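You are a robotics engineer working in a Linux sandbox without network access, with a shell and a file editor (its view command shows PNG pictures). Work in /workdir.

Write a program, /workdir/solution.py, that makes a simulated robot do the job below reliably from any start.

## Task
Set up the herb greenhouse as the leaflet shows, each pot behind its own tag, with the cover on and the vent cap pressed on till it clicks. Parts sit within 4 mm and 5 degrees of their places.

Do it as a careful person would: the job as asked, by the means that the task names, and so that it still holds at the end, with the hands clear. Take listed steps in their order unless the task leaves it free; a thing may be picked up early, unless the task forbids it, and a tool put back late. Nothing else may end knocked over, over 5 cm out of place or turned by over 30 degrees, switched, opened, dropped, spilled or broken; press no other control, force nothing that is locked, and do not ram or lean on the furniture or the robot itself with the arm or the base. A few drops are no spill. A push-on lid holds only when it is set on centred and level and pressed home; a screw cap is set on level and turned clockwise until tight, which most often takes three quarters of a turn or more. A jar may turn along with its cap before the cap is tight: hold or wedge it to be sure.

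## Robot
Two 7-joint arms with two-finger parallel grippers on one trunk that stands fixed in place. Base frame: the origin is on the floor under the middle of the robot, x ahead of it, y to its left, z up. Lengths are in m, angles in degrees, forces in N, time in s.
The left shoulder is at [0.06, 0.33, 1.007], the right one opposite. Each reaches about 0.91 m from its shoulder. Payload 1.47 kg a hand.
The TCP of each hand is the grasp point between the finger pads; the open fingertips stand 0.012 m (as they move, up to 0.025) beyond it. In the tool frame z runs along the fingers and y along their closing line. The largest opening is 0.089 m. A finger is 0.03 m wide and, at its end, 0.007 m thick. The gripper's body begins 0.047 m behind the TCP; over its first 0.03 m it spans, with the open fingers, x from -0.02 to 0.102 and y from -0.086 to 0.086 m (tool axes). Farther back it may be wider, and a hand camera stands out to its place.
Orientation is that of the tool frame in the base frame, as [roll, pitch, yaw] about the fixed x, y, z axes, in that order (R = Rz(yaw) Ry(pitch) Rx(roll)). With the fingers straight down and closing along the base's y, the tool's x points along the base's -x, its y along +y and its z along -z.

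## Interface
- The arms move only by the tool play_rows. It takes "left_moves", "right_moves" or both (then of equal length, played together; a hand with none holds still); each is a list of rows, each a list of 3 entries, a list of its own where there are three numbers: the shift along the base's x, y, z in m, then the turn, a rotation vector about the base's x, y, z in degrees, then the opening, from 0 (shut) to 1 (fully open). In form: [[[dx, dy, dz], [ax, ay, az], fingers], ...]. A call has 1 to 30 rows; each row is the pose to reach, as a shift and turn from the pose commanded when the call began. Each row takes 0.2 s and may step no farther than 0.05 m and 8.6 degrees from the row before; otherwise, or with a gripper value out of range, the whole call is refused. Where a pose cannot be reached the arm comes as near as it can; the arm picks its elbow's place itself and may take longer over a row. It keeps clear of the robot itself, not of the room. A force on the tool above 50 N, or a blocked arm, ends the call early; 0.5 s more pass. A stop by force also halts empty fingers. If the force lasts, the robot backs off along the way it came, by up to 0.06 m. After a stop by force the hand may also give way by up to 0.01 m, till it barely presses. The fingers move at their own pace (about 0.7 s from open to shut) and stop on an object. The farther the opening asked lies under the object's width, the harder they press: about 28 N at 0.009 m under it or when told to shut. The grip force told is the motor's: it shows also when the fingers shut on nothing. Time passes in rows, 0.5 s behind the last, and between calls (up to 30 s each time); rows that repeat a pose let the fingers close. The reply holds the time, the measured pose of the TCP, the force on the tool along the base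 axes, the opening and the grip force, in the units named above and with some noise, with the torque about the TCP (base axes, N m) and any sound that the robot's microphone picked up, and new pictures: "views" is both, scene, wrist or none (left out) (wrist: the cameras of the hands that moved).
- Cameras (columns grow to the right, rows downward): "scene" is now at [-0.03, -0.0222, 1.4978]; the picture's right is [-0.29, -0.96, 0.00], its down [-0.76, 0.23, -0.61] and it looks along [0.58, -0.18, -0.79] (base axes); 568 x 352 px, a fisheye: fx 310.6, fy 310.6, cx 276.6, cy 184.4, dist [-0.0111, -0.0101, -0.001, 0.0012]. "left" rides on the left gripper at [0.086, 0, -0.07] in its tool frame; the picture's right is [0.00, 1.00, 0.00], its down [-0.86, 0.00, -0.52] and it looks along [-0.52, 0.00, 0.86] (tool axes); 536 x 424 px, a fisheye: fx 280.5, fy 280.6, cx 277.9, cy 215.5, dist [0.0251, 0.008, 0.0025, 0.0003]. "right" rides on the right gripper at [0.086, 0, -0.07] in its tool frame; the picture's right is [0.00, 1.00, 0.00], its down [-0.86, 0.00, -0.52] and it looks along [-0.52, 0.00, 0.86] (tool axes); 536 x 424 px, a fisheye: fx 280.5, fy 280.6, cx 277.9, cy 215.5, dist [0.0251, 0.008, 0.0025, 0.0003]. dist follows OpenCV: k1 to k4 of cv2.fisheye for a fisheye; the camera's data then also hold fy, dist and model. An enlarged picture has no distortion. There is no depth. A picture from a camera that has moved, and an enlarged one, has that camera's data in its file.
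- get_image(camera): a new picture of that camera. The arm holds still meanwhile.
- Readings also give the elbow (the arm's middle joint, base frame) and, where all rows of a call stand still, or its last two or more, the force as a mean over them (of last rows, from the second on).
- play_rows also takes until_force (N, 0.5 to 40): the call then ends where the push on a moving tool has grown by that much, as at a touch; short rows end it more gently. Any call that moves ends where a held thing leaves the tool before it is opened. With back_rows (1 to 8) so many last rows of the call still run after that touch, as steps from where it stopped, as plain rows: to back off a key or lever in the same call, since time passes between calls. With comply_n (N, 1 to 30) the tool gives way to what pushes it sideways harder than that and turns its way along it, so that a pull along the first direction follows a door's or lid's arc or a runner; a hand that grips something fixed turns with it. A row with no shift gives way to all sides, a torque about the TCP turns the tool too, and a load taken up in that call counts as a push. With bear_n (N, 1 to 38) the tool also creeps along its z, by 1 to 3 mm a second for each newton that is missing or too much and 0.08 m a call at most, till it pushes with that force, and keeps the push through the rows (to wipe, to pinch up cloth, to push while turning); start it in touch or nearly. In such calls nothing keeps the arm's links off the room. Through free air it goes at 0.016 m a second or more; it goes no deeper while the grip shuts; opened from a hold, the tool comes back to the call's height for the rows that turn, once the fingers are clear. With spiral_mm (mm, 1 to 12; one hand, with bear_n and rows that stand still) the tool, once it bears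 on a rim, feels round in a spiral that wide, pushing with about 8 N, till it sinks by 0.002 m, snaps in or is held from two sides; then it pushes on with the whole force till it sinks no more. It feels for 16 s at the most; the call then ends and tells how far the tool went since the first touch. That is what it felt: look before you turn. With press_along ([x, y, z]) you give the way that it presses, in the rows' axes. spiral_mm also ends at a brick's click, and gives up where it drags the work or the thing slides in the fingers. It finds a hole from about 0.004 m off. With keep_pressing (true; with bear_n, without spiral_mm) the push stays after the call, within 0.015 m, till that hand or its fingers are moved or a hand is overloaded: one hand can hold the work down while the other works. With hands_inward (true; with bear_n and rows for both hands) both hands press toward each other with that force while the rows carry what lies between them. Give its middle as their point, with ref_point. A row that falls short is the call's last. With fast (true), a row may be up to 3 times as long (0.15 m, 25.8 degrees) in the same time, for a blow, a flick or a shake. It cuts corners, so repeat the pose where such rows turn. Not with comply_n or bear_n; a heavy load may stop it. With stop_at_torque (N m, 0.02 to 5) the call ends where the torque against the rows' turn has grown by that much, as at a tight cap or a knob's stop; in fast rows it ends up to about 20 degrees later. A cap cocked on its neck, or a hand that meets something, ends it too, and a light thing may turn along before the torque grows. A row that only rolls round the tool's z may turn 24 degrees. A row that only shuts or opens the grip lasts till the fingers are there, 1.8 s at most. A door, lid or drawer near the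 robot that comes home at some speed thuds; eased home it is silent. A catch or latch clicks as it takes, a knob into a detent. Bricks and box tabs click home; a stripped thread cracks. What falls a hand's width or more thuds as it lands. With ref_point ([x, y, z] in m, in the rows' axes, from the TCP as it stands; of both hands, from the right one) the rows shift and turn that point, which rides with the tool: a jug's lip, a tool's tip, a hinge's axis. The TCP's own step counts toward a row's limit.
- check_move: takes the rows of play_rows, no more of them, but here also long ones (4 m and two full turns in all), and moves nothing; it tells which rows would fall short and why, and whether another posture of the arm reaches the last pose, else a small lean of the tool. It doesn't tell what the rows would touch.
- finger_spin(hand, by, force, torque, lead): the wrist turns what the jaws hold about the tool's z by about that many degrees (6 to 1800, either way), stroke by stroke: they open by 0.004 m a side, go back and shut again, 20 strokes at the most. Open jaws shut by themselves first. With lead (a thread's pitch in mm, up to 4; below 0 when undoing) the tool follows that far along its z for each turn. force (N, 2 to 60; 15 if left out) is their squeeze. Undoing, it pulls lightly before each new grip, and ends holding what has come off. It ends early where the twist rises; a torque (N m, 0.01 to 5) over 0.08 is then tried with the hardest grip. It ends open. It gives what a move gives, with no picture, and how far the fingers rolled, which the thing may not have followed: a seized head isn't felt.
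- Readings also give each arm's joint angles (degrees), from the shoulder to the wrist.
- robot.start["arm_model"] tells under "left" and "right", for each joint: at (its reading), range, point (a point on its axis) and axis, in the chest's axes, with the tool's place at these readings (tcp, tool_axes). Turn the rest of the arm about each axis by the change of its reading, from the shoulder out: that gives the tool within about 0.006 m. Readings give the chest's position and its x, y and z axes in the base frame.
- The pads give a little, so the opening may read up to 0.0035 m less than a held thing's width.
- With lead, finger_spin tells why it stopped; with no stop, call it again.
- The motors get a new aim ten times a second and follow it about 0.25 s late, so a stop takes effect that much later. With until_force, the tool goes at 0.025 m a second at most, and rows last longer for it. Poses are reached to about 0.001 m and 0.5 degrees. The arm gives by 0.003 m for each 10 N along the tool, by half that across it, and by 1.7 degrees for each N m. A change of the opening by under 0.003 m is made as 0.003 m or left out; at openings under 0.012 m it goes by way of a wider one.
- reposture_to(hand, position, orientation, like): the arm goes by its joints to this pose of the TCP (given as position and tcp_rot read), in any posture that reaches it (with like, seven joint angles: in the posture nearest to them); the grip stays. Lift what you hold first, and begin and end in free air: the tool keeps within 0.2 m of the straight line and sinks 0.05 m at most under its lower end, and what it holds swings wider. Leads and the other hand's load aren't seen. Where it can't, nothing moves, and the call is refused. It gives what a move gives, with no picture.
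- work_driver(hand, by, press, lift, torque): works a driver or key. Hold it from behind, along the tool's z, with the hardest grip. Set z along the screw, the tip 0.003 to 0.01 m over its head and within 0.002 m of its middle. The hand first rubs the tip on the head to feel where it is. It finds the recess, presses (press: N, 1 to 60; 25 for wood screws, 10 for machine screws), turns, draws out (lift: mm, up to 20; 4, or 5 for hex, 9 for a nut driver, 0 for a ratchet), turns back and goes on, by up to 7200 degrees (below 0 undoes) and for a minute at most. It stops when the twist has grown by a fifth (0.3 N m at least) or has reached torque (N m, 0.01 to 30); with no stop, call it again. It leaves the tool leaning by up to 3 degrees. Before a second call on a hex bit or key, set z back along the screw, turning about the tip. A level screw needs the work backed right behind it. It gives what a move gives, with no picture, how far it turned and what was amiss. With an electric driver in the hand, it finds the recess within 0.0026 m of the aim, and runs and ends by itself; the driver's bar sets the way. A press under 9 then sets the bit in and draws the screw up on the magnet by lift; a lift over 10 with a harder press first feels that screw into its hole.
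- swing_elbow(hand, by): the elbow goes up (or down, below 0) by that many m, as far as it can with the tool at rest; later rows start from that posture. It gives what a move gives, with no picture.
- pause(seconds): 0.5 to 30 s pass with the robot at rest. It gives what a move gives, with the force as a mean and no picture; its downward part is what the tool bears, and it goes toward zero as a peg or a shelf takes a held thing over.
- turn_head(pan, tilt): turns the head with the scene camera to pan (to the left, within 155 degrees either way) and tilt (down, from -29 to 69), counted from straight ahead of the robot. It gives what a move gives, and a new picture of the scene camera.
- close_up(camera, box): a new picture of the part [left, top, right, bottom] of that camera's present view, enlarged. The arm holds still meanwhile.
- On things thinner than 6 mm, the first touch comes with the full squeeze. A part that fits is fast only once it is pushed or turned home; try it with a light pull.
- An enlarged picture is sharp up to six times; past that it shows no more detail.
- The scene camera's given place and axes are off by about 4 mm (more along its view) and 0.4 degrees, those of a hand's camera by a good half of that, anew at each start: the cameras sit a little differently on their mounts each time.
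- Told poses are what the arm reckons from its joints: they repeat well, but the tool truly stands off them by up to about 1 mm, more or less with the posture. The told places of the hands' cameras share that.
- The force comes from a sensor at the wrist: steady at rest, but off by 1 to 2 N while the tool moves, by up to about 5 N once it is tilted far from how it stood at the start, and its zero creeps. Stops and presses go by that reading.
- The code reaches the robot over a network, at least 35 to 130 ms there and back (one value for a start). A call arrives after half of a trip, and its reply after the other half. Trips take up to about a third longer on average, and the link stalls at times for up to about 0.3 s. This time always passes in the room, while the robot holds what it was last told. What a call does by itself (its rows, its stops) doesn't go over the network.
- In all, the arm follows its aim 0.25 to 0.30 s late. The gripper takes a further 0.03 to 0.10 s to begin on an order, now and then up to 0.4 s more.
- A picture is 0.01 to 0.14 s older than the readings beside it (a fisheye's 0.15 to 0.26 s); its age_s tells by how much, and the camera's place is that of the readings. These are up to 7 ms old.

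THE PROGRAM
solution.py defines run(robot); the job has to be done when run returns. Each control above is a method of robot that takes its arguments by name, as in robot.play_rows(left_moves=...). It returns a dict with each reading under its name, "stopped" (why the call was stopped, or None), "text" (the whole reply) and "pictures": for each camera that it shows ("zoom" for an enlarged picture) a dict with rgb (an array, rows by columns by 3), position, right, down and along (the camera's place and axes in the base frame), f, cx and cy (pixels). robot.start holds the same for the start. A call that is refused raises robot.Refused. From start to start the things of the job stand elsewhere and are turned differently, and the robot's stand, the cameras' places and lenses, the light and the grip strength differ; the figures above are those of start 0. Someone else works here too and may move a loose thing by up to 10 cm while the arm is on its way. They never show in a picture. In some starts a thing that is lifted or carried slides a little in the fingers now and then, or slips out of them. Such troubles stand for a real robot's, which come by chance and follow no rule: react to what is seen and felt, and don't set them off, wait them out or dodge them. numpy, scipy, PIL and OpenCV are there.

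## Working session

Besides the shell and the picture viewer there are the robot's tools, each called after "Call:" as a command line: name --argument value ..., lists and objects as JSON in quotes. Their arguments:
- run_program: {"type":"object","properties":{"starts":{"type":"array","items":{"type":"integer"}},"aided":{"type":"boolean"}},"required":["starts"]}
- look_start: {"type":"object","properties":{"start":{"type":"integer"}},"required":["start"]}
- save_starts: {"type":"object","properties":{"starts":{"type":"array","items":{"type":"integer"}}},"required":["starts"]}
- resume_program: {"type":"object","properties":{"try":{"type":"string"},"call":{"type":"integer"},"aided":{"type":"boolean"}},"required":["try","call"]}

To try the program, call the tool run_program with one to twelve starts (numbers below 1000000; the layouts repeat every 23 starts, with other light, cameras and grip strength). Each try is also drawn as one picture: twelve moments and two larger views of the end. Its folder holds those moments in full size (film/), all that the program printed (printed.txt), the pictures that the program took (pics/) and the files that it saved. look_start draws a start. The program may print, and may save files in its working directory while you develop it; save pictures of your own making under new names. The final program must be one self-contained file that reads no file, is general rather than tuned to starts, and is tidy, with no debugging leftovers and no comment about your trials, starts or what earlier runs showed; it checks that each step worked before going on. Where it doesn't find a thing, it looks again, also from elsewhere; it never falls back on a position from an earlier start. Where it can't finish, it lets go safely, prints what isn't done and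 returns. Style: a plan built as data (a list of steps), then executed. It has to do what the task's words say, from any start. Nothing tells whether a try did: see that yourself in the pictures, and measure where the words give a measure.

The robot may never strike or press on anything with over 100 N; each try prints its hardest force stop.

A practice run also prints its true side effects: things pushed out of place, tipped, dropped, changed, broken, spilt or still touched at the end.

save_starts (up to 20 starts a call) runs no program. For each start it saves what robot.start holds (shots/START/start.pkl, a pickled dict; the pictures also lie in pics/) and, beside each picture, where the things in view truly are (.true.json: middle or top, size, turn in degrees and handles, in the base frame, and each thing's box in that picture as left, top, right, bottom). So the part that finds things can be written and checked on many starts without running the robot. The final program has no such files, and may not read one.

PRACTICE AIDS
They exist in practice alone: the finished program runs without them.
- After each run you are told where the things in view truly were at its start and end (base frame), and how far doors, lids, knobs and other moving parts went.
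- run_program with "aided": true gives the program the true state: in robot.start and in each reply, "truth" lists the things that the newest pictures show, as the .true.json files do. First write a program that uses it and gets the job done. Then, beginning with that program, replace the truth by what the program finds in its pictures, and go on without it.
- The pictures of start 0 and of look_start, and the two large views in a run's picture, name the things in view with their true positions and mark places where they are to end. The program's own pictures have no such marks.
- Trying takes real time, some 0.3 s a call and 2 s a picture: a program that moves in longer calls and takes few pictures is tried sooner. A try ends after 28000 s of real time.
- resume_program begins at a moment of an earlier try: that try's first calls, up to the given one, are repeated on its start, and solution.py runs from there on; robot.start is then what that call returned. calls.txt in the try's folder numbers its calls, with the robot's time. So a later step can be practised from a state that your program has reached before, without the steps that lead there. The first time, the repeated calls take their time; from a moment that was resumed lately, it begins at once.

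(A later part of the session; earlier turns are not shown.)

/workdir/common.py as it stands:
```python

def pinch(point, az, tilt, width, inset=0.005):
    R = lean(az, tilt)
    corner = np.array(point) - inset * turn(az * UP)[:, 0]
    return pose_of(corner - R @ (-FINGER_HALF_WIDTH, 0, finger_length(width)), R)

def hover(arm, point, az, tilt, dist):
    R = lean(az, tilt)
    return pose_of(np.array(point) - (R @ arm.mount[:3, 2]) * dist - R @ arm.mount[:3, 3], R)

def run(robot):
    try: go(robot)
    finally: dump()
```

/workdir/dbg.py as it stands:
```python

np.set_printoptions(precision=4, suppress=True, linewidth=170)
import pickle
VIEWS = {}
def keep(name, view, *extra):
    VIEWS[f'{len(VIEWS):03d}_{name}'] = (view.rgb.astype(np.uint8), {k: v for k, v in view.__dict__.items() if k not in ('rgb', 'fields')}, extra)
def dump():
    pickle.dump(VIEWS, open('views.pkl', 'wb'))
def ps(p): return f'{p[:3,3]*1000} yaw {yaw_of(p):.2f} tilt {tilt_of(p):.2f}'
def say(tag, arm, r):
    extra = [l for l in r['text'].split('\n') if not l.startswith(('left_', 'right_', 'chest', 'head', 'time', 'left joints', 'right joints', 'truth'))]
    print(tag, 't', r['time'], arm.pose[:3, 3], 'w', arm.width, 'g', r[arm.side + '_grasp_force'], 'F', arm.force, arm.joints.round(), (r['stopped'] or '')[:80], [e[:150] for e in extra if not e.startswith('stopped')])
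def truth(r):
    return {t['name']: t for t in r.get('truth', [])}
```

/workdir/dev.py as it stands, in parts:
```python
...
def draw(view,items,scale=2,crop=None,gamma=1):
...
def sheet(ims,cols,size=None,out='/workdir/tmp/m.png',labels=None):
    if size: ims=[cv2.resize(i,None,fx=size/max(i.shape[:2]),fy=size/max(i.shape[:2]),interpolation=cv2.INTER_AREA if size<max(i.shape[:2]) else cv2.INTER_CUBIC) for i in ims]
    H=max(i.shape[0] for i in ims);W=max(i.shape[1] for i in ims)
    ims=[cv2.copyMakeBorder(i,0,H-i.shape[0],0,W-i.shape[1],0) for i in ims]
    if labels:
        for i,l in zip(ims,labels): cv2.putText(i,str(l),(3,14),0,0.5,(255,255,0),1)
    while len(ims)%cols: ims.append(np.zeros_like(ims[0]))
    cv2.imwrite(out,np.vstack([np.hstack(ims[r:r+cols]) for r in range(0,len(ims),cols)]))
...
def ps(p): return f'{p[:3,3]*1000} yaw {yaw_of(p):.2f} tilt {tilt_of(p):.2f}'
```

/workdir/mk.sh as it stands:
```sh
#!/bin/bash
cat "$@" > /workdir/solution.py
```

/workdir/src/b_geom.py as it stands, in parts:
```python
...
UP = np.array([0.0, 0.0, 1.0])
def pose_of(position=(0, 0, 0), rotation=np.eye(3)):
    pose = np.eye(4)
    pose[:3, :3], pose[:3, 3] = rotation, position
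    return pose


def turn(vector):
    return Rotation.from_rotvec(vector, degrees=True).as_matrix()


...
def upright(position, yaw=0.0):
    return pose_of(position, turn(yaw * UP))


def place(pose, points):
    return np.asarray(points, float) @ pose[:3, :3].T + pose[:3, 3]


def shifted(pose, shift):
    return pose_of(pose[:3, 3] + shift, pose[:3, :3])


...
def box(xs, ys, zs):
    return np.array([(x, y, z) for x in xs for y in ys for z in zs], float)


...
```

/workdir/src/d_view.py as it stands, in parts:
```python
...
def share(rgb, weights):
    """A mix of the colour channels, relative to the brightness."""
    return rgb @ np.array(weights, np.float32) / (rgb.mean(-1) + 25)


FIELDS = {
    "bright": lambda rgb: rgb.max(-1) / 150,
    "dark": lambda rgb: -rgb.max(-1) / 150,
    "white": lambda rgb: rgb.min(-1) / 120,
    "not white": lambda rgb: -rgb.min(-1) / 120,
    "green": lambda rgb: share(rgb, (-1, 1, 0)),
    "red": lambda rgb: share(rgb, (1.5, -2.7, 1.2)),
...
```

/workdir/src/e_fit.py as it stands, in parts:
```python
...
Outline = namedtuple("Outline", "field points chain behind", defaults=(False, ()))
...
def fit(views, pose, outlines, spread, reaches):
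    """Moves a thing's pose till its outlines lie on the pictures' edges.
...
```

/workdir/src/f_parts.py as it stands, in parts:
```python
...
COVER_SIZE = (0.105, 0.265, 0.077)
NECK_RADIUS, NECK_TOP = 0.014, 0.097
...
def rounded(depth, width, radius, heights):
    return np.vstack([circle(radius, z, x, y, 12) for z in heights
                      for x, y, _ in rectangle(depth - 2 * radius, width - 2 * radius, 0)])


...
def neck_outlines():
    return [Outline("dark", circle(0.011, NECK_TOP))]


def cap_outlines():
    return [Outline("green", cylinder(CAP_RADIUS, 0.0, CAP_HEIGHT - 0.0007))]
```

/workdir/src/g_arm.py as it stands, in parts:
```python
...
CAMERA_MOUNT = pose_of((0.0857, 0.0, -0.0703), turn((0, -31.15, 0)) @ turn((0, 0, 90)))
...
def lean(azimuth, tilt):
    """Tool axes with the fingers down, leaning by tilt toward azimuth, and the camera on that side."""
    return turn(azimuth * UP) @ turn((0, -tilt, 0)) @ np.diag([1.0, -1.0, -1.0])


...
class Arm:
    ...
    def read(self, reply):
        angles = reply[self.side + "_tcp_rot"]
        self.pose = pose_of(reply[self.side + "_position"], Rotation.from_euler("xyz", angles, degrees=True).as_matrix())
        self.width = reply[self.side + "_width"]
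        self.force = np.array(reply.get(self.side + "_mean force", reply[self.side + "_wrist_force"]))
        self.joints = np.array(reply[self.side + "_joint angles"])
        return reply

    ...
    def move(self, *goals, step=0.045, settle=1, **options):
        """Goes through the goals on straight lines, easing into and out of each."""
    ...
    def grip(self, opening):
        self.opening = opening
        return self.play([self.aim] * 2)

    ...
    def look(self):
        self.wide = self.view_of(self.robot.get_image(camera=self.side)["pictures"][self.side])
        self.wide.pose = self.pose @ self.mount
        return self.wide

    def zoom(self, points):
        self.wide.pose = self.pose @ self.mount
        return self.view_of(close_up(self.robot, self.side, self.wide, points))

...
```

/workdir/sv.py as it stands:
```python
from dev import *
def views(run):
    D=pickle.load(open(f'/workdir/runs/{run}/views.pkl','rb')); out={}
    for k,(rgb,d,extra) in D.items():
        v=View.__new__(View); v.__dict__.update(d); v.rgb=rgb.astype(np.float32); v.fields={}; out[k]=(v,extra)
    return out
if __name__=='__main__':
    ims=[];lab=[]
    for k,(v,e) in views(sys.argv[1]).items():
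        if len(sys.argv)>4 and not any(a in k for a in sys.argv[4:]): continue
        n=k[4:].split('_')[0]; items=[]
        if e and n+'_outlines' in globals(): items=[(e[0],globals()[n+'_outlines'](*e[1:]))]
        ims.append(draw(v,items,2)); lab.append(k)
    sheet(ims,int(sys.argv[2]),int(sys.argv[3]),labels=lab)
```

View /workdir/tmp/m.png

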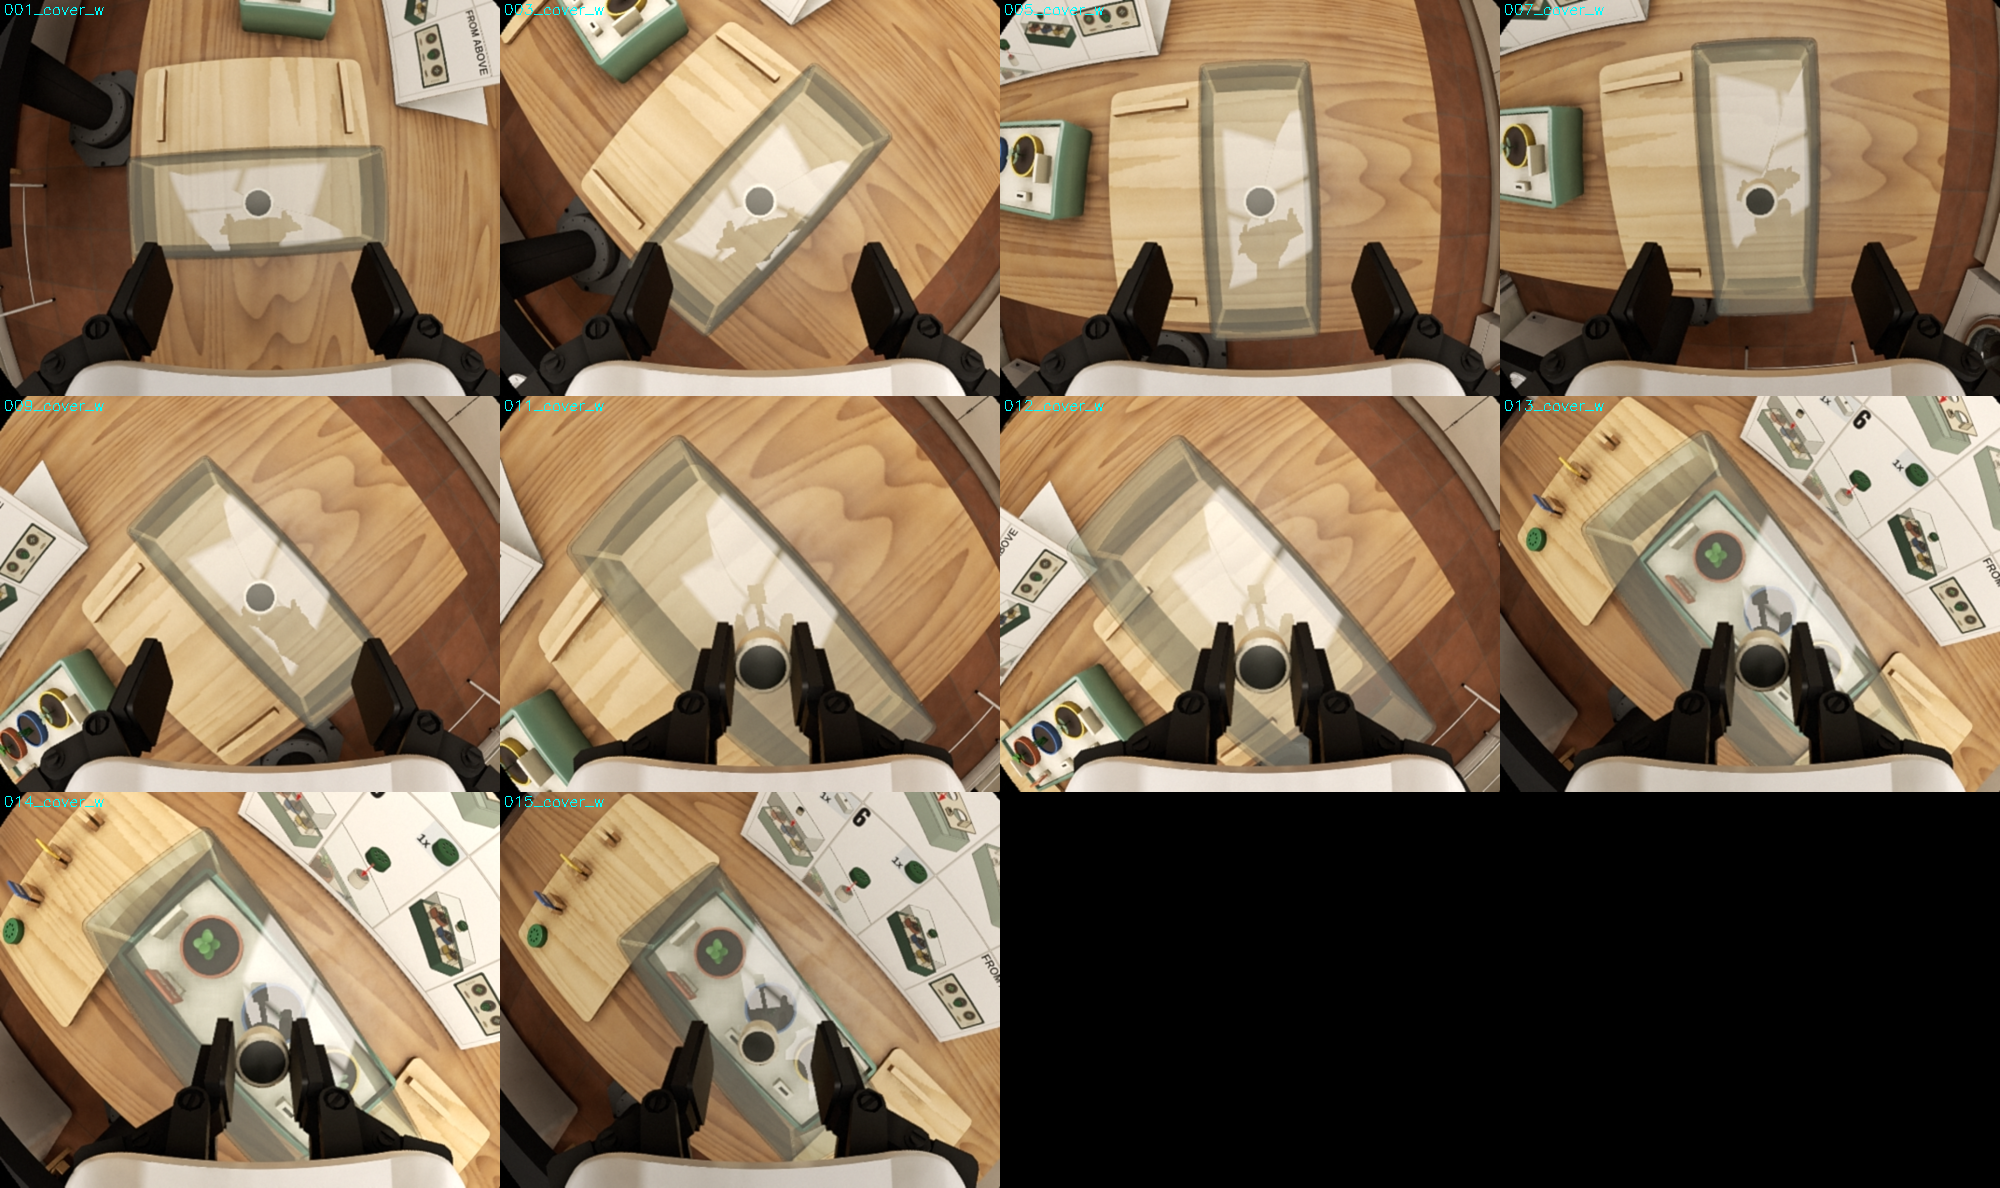

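```bash
cd /workdir
cat > t.py <<'EOF'
from sv import *
V=views('011_start0')
FIELDS['grey']=lambda rgb: share(rgb,(-1.5,0,1.5))-rgb.mean(-1)/200
ks=[k for k in V if 'cover_w' in k]
vs=[V[k][0] for k in ks[:5]]; p0=V[ks[0]][1][0]
for H in (.075,.077,.079,.081):
  for r in (0.004,):
    o=[Outline('grey',rounded(.105,.265,r,(0,H)))]
    f=fit(vs,p0,o,[.003,.003,0,0,0,2],(.004,.002,.001)); print(H,r,ps(f.pose),f[1:])
    f=fit(vs,p0,o,[.003,.003,.005,1,1,2],(.004,.002,.001)); print(H,r,ps(f.pose),f[1:])
f=fit(vs,p0,neck_outlines(),[.003,.003,.005,0,0,0],(.004,.002,.001)); print(ps(f.pose),f[1:])
o=[Outline('grey',rounded(.105,.265,.004,(0,.079)))]+neck_outlines()
ims=[]
for k in ks[4:]:
    v,e=V[k]; f=fit([v],e[0],o,[.003,.003,.005,2,2,6],(.02,.012,.008,.004,.002,.001)); print(k,ps(f.pose),f[1:]); ims.append(draw(v,[(f.pose,o)],2))
sheet(ims,3,660)
EOF
python t.py
```

```text
0.075 0.004 [ 672.6868 -366.7978  750.    ] yaw 92.33 tilt 0.00 (0.46604527296937415, 0.93875)
0.075 0.004 [ 677.6506 -368.6625  741.0526] yaw 92.26 tilt 0.35 (0.75, 0.935)
0.077 0.004 [ 671.6665 -366.4141  750.    ] yaw 92.35 tilt 0.00 (0.46622516556291393, 0.94375)
0.077 0.004 [ 674.0877 -367.643   745.1519] yaw 91.73 tilt 2.57 (0.5676392572944297, 0.9425)
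0.079 0.004 [ 677.8546 -365.7304  750.    ] yaw 92.33 tilt 0.00 (0.41379310344827586, 0.9425)
0.079 0.004 [ 673.8501 -367.0887  743.317 ] yaw 92.00 tilt 1.34 (0.5757978723404256, 0.94)
0.081 0.004 [ 678.9479 -365.255   750.    ] yaw 92.33 tilt 0.00 (0.39814814814814814, 0.945)
0.081 0.004 [ 673.7733 -366.9414  741.4332] yaw 92.12 tilt 0.87 (0.5739014647137151, 0.93875)
[ 674.4902 -368.2239  748.8339] yaw 92.00 tilt 0.00 (0.972972972972973, 1.0)
009_cover_w [ 672.8178 -369.2271  737.1388] yaw 92.19 tilt 0.90 (0.8033707865168539, 0.9081632653061225)
011_cover_w [ 672.832  -364.9713  747.557 ] yaw 92.34 tilt 1.61 (0.845679012345679, 0.7363636363636363)
012_cover_w [ 672.9369 -366.0824  857.1586] yaw 92.38 tilt 1.22 (0.8703703703703703, 0.7363636363636363)
013_cover_w [722.3866   0.2741 850.889 ] yaw 167.30 tilt 2.19 (0.9013157894736842, 0.6972477064220184)
014_cover_w [721.8293   0.3711 803.3921] yaw 167.36 tilt 2.52 (0.847682119205298, 0.6926605504587156)
015_cover_w [723.7887   1.6917 798.6714] yaw 167.42 tilt 3.85 (0.7883211678832117, 0.681592039800995)
```

View /workdir/tmp/m.png

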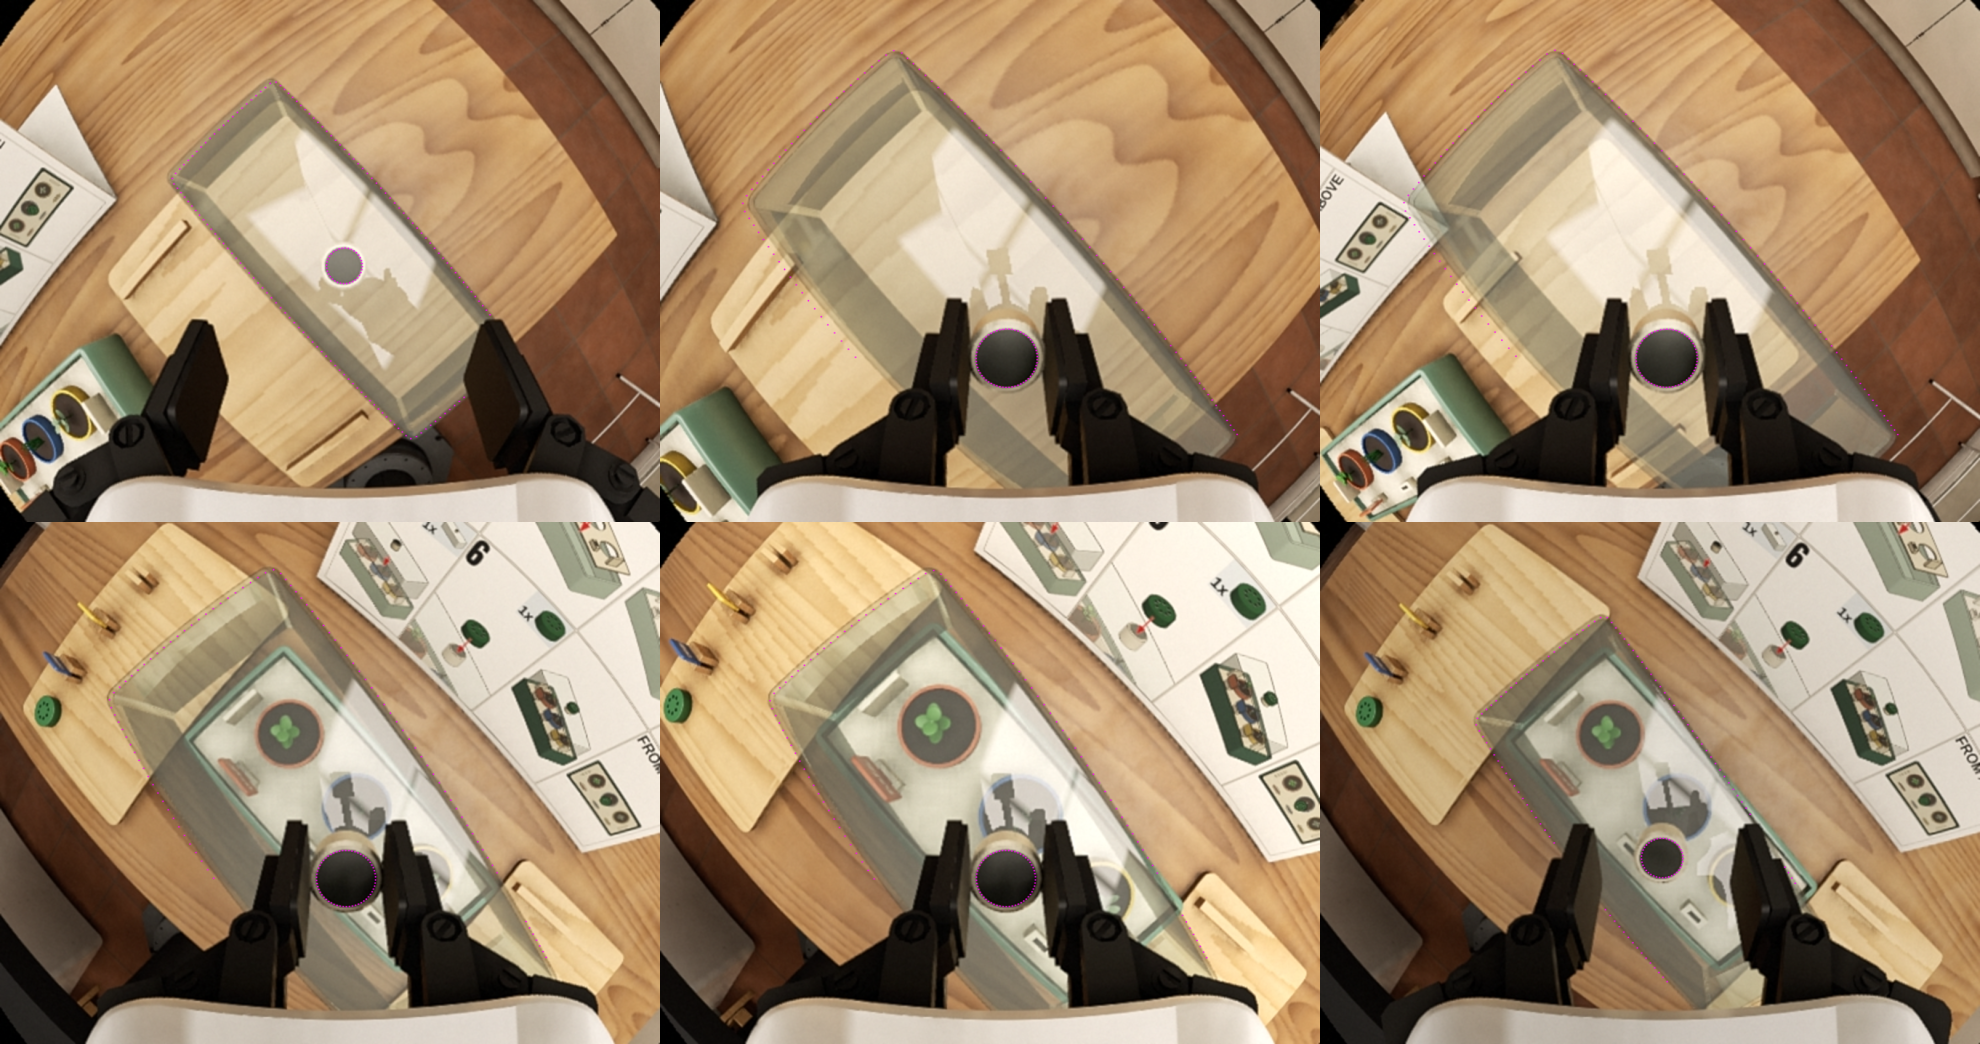

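```bash
cd /workdir; cat > t.py <<'EOF'
from sv import *
from scipy.optimize import least_squares
V=views('011_start0')
FIELDS['grey']=lambda rgb: share(rgb,(-1.5,0,1.5))-rgb.mean(-1)/200
ks=[k for k in V if 'cover_w' in k]
vs=[V[k][0] for k in ks[:6]]; p0=upright([.6745,-.3682,.749],92.3)
res=[]
for H in (.069,.072,.075,.078):
  for ins in (0,.001,.002,.003,.004):
    o=[Outline('grey',np.vstack([rounded(.105-2*ins,.265-2*ins,.004,(H,)),rounded(.105,.265,.004,(0,))]))]
    f=fit(vs,p0,o,[.003,.003,0,0,0,2],(.004,.002,.001)); print(H,ins,ps(f.pose),f[1:])
EOF
python t.py; python - <<'EOF'
import sys; sys.path.insert(0,'/workdir')
from sv import *
V=views('011_start0')
v=V['011_cover_w'][0]; a=v.rgb[20:220,60:280,::-1].astype(np.uint8)
v=V['007_cover_w'][0]; b=v.rgb[200:400,160:380,::-1].astype(np.uint8)
c=cv2.imread('/workdir/runs/004_start0/pics/006_zoom.png')
sheet([a,b,c],3,660)
EOF
```

```text
0.069 0 [ 676.3735 -368.3765  749.    ] yaw 92.41 tilt 0.00 (0.6362573099415205, 0.890625)
0.069 0.001 [ 677.2422 -368.9691  749.    ] yaw 92.43 tilt 0.00 (0.6701631701631702, 0.89375)
0.069 0.002 [ 678.402  -370.0306  749.    ] yaw 92.39 tilt 0.00 (0.47435897435897434, 0.89375)
0.069 0.003 [ 674.4612 -366.2981  749.    ] yaw 92.16 tilt 0.00 (0.3309941520467836, 0.890625)
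0.069 0.004 [ 675.1917 -365.2781  749.    ] yaw 92.20 tilt 0.00 (0.3360655737704918, 0.8895833333333333)
0.072 0 [ 674.0567 -367.6441  749.    ] yaw 92.42 tilt 0.00 (0.4976635514018692, 0.8916666666666667)
0.072 0.001 [ 675.7126 -368.6999  749.    ] yaw 92.32 tilt 0.00 (0.7629107981220657, 0.8875)
0.072 0.002 [ 676.8054 -369.4034  749.    ] yaw 92.39 tilt 0.00 (0.5390898483080513, 0.8927083333333333)
0.072 0.003 [ 677.4718 -368.8308  749.    ] yaw 93.50 tilt 0.00 (0.35397196261682246, 0.8916666666666667)
0.072 0.004 [ 674.9894 -366.0334  749.    ] yaw 92.18 tilt 0.00 (0.3333333333333333, 0.890625)
0.075 0 [ 673.7797 -367.0245  749.    ] yaw 92.40 tilt 0.00 (0.5405405405405406, 0.8864583333333333)
0.075 0.001 [ 674.0325 -368.0385  749.    ] yaw 92.43 tilt 0.00 (0.6206088992974239, 0.8895833333333333)
0.075 0.002 [ 675.2404 -368.9332  749.    ] yaw 92.36 tilt 0.00 (0.7805164319248826, 0.8875)
0.075 0.003 [ 676.3423 -369.8816  749.    ] yaw 92.39 tilt 0.00 (0.49707602339181284, 0.890625)
0.075 0.004 [ 677.415 -369.037  749.   ] yaw 93.64 tilt 0.00 (0.32397660818713453, 0.890625)
0.078 0 [ 671.7893 -366.4766  749.    ] yaw 92.40 tilt 0.00 (0.495906432748538, 0.890625)
0.078 0.001 [ 672.8702 -367.4406  749.    ] yaw 92.40 tilt 0.00 (0.4988235294117647, 0.8854166666666666)
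0.078 0.002 [ 674.0543 -368.506   749.    ] yaw 92.46 tilt 0.00 (0.7161366313309776, 0.884375)
0.078 0.003 [ 674.6828 -369.0847  749.    ] yaw 92.38 tilt 0.00 (0.7573616018845701, 0.884375)
0.078 0.004 [ 675.9811 -370.3006  749.    ] yaw 92.40 tilt 0.00 (0.5216881594372802, 0.8885416666666667)
```

View /workdir/tmp/m.png

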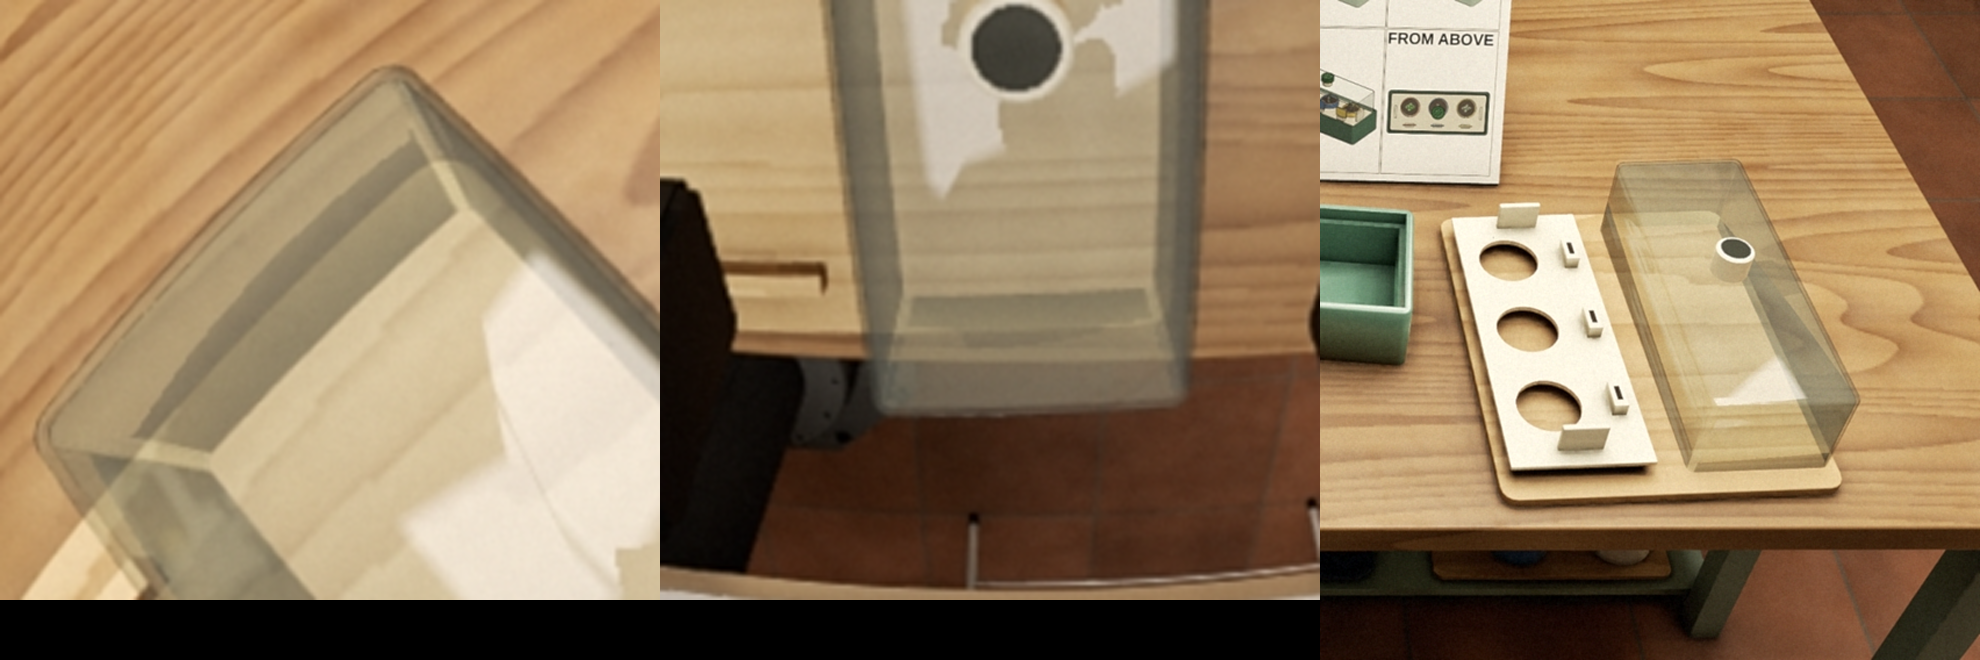

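```bash
cd /workdir; python - <<'EOF'
s=open('src/f_parts.py').read()
s=s.replace('''def cap_outlines''','''def cover_outlines():
    """The strongest edge of the clear cover is the inside of its walls."""
    walls = rounded(COVER_SIZE[0] - 0.0045, COVER_SIZE[1] - 0.0045, 0.003, (0.0, COVER_SIZE[2] - 0.001))
    return [Outline("grey", walls)] + neck_outlines()


def cap_outlines''')
open('src/f_parts.py','w').write(s)
s=open('src/d_view.py').read()
s=s.replace('''    "green":''','''    "grey": lambda rgb: share(rgb, (-1.5, 0, 1.5)) - rgb.mean(-1) / 200,
    "green":''')
open('src/d_view.py','w').write(s)
EOF
grep -n "226\.\|227\." runs/011_start0/calls.txt; head -8 runs/011_start0/printed.txt | cut -c1-200
cat > e8.py <<'EOF'

def go(robot):
    L, R = Arm(robot, 'left'), Arm(robot, 'right')
    L.mount = pose_of([0.0844, -0.0015, -0.0715], CAMERA_MOUNT[:3, :3])
    R.mount = pose_of(RM, CAMERA_MOUNT[:3, :3])
    R.opening = 0
    trough = upright([0.7248, 0.005, 0.7392], -6.05)
    seat = trough @ pose_of(0.054 * UP, turn(180 * UP))
    v = R.look(); f = fit([v], shifted(seat, 0.065 * UP), cover_outlines(), [.003,.003,.005,2,2,6], (.02,.012,.008,.004,.002,.001)); keep('cover_w', v, f.pose)
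    print(ps(f.pose), f[1:])
    held = np.linalg.inv(R.pose) @ f.pose
    r = R.move(shifted(seat, 0.02 * UP) @ np.linalg.inv(held), until_force=3, views='both'); say('lower', R, r)
    v = R.look(); f = fit([v], R.pose @ held, cover_outlines(), [.002,.002,.002,1,1,2], (.004,.002,.001)); keep('cover_w', v, f.pose)
    print(ps(f.pose), f[1:]); print(truth(r)['clear cover'])
    r = R.move(shifted(seat, -0.01 * UP) @ np.linalg.inv(held), step=0.004, until_force=5, views='both'); say('lower', R, r)
    print(truth(r)['clear cover'], ps(R.pose @ held))
    say('open', R, R.grip(0.05))
    r = R.move(shifted(R.pose, 0.05 * UP), step=0.02, settle=3, views='both'); print(truth(r)['clear cover'], truth(r)['herb trough'])
    v = R.look(); f = fit([v], seat, cover_outlines(), [.003,.003,.005,2,2,3], (.008, .004,.002,.001)); keep('cover_w', v, f.pose)
    print(ps(f.pose), f[1:])
    say('park', R, R.move(pose_of([0.5, -0.42, 1.02], lean(0, 15))))
    cap = upright([0.575, 0.34, 0.749])
    L.opening = 0.06
    g = pinch(place(cap, (0, 0, 0.002)), 0, 15, 0.037, 0.009)
    say('above', L, L.move(shifted(g, 0.07 * UP), settle=3))
    v = L.look(); f = fit([v], cap, cap_outlines(), [.005, .005, .001, 0, 0, 0], (.004, .002, .001)); keep('cap', v, f.pose); cap = f.pose
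    keep('cap_z', L.zoom(place(cap, box((-.025, .025), (-.025, .025), (0, .02)))), cap)
    print(ps(f.pose), f[1:])
    g = pinch(place(cap, (0, 0, 0.0015)), 0, 20, 0.037, 0.009)
    say('down', L, L.move(shifted(g, 0.02 * UP), g, until_force=3))
    say('shut', L, L.grip(0))
    held = np.linalg.inv(L.pose) @ cap
    say('lift', L, L.move(shifted(L.pose, 0.17 * UP), step=0.03, settle=3))
    top = seat @ pose_of(NECK_TOP * UP, turn(180 * UP))
    say('carry', L, L.move(shifted(top, 0.025 * UP) @ np.linalg.inv(held), step=0.03, settle=3))
    v = L.look(); f = fit([v], L.pose @ held, cap_outlines(), [.003, .003, .002, 3, 3, 0], (.004, .002, .001)); keep('cap', v, f.pose)
    print(ps(f.pose), ps(L.pose @ held), f[1:])
    keep('cap_z', L.zoom(place(f.pose, box((-.025, .025), (-.025, .025), (-.04, .02)))), f.pose)
    say('aside', L, L.move(shifted(top, [-0.04, 0, 0.01]) @ np.linalg.inv(held), step=0.03, settle=3))
    v = L.look(); f = fit([v], seat, neck_outlines(), [.003,.003,.001,0,0,0], (.004,.002,.001)); keep('neck', v, f.pose)
    print(ps(f.pose), f[1:])
    keep('neck_z', L.zoom(place(top, box((-.025, .025), (-.025, .025), (-.02, .0)))), f.pose)
EOF
```

```text
151:151 226.7 s play_rows
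152:152 226.9 s get_image
park t 190.2 [0.5499 0.42   1.0005] w 0.044 g 0.1 F [-0.3  0.1 -0.3] [-58.  -9.  45. 123.  13.  49. -20.]  []
hov t 195.6 [ 0.667  -0.0348  0.9343] w 0.0887 g 0.0 F [-0.61  0.85  0.45] [ 11.  24.  17. 103. -30.  24.  34.]  []
1.0 [ 0.0857 -0.0012 -0.0723]
trough [724.6142   5.118  739.1175] yaw -6.06 tilt 0.00 (0.9868421052631579, 0.95)
hov t 200.2 [ 0.6767 -0.4013  0.9617] w 0.0887 g 0.0 F [-0.47  0.41 -0.4 ] [-50.  50.  56.  69.  -9.  80. -93.]  []
hov t 203.6 [ 0.6515 -0.3939  0.9409] w 0.0887 g 0.0 F [-0.65  0.47  0.06] [-65.  26.  59. 110.   4.  39. -61.]  []
hov t 206.9 [ 0.6408 -0.3693  0.9414] w 0.0887 g 0.1 F [-0.66  0.71  0.52] [-42.   9.  38. 125.  -8.  18.   1.]  []
hov t 209.1 [ 0.6665 -0.3698  0.9475] w 0.0887 g 0.1 F [-0.36  0.46  0.12] [-35.  20.  35. 103. -15.  46.   5.]  []
```

```bash
cd /workdir; sed -i 's/pose_of(RM,/pose_of([0.0857, -0.0012, -0.0723],/' e8.py; ./mk.sh src/*.py dbg.py common.py e8.py
```

```text
(no output)
```

Call:
resume_program --try "011_start0" --call 151 --aided true

```text
start 0: the program ran to its end; ended at 258 s after 20 calls; force stops 0; side effects: hp vent is still touched; picture: runs/012_start0/film.png
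truly, at the start (base frame, m): herb trough middle [0.725, 0.005, 0.771], turned -96.0 degrees; pot deck middle [0.669, -0.237, 0.777], turned 2.0 degrees; basil pot middle [0.675, 0.24, 0.789], turned -90.0 degrees; basil tag middle [0.766, 0.34, 0.775], turned -90.0 degrees; chives pot middle [0.765, 0.24, 0.789], turned -40.0 degrees; chives tag middle [0.636, 0.34, 0.775], turned -90.0 degrees; sage pot middle [0.565, 0.239, 0.789], turned -156.0 degrees; sage tag middle [0.701, 0.34, 0.775], turned -90.0 degrees; clear cover middle [0.675, -0.368, 0.798], turned 2.0 degrees; vent cap middle [0.575, 0.34, 0.757], turned -90.0 degrees; right herb greenhouse board middle [0.672, -0.302, 0.751], turned -88.0 degrees
truly, at the end (base frame, m): herb trough middle [0.725, 0.005, 0.771], turned -96.0 degrees; pot deck middle [0.725, 0.006, 0.805], turned -96.0 degrees; basil pot middle [0.746, 0.082, 0.793], turned -133.0 degrees; basil tag middle [0.697, 0.087, 0.807], turned -96.0 degrees; chives pot middle [0.739, 0.004, 0.793], turned -77.0 degrees; chives tag middle [0.636, 0.34, 0.775], turned -90.0 degrees; sage pot middle [0.731, -0.074, 0.793], turned 164.0 degrees; sage tag middle [0.701, 0.34, 0.775], turned -90.0 degrees; clear cover middle [0.726, 0.007, 0.847], turned 84.0 degrees; vent cap middle [0.684, 0.005, 0.909], turned -96.0 degrees; herb greenhouse leaflet middle [0.974, -0.026, 0.873], turned -92.0 degrees; left herb greenhouse board middle [0.69, 0.285, 0.758], turned -90.0 degrees; right herb greenhouse board middle [0.672, -0.302, 0.751], turned -88.0 degrees
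[727.1116   2.5899 857.5   ] yaw 173.11 tilt 2.35 (0.7151515151515152, 0.746606334841629)
lower t 229.6 [0.7229 0.003  0.923 ] w 0.028 g 28.0 F [-0.5  0.7 -1.1] [ -7.  50.  47.  76. -34.  42.  -2.]  []
[725.6663   4.3411 813.6006] yaw 175.05 tilt 0.67 (0.8414634146341463, 0.7420814479638009)
{'name': 'clear cover', 'centre': [0.724, 0.007, 0.863], 'size': [0.265, 0.105, 0.097], 'yaw': 85.0, 'tilt': 2, 'foot_top_z': [0.81, 0.916]}
lower t 232.0 [0.7238 0.0029 0.9087] w 0.028 g 27.9 F [-0.3  0.2 -1.4] [ -6.  50.  46.  77. -34.  40.  -1.] stopped in row 8 (right hand): the force on the tool changed by as much as was a []
{'name': 'clear cover', 'centre': [0.725, 0.007, 0.849], 'size': [0.265, 0.105, 0.097], 'yaw': 85.0, 'tilt': 2, 'foot_top_z': [0.795, 0.902]} [725.8688   4.2584 799.092 ] yaw 174.13 tilt 0.35
open t 233.3 [0.7241 0.0031 0.9104] w 0.05 g 0.1 F [-0.48  0.31 -0.36] [ -6.  50.  46.  77. -34.  40.  -2.]  []
{'name': 'clear cover', 'centre': [0.726, 0.007, 0.847], 'size': [0.265, 0.105, 0.097], 'yaw': 84.0, 'tilt': 2, 'foot_top_z': [0.794, 0.899]} {'name': 'herb trough', 'centre': [0.725, 0.005, 0.771], 'size': [0.28, 0.12, 0.062], 'yaw': -96.0, 'tilt': 0, 'foot_top_z': [0.74, 0.802]}
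[727.4164   3.8919 799.1733] yaw 174.04 tilt 1.11 (0.7532467532467533, 0.7549019607843137)
park t 239.8 [ 0.4995 -0.4199  1.0193] w 0.05 g 0.1 F [-0.5  0.4  0.2] [-61. -23.  42. 129.  25.  56. -31.]  []
above t 242.3 [0.5745 0.3398 0.8484] w 0.06 g 0.1 F [-0.01 -0.01 -0.16] [-46.  14.  44. 131. -21.  25.  14.]  []
[575.2186 340.6152 748.5046] yaw 0.00 tilt 0.00 (0.5942028985507246, 1.0)
down t 246.3 [0.5714 0.3406 0.7775] w 0.06 g 0.0 F [ 0.  -0.4  0.1] [-30.  22.  24. 134. -43.   8.  31.]  []
shut t 247.8 [0.5714 0.3407 0.7785] w 0.0367 g 28.0 F [-0.73 -0.54  1.8 ] [-31.  22.  24. 134. -42.   8.  31.]  []
lift t 250.9 [0.5721 0.3406 0.9483] w 0.0367 g 28.1 F [-0.06 -0.29  0.08] [-56.  -5.  54. 130.   8.  33.  -8.]  []
carry t 255.9 [0.7211 0.0059 0.9454] w 0.0367 g 27.6 F [ 0.   -0.26 -0.11] [  5.  49.  42.  64. -44.  62.  41.]  []
[722.883    5.7804 913.1339] yaw -5.80 tilt 0.91 [724.8905   5.4297 915.4046] yaw -5.80 tilt 0.00 (0.8051948051948052, 0.7475728155339806)
aside t 258.1 [0.6811 0.0056 0.93  ] w 0.0367 g 28.3 F [-0.25 -0.19  0.08] [  0.  42.  43.  79. -44.  55.  46.]  []
[725.2018   6.1951 794.948 ] yaw 173.95 tilt 0.00 (1.0, 1.0)
```

```bash
cd /workdir; python sv.py 012_start0 3 660
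```

```text
(no output)
```

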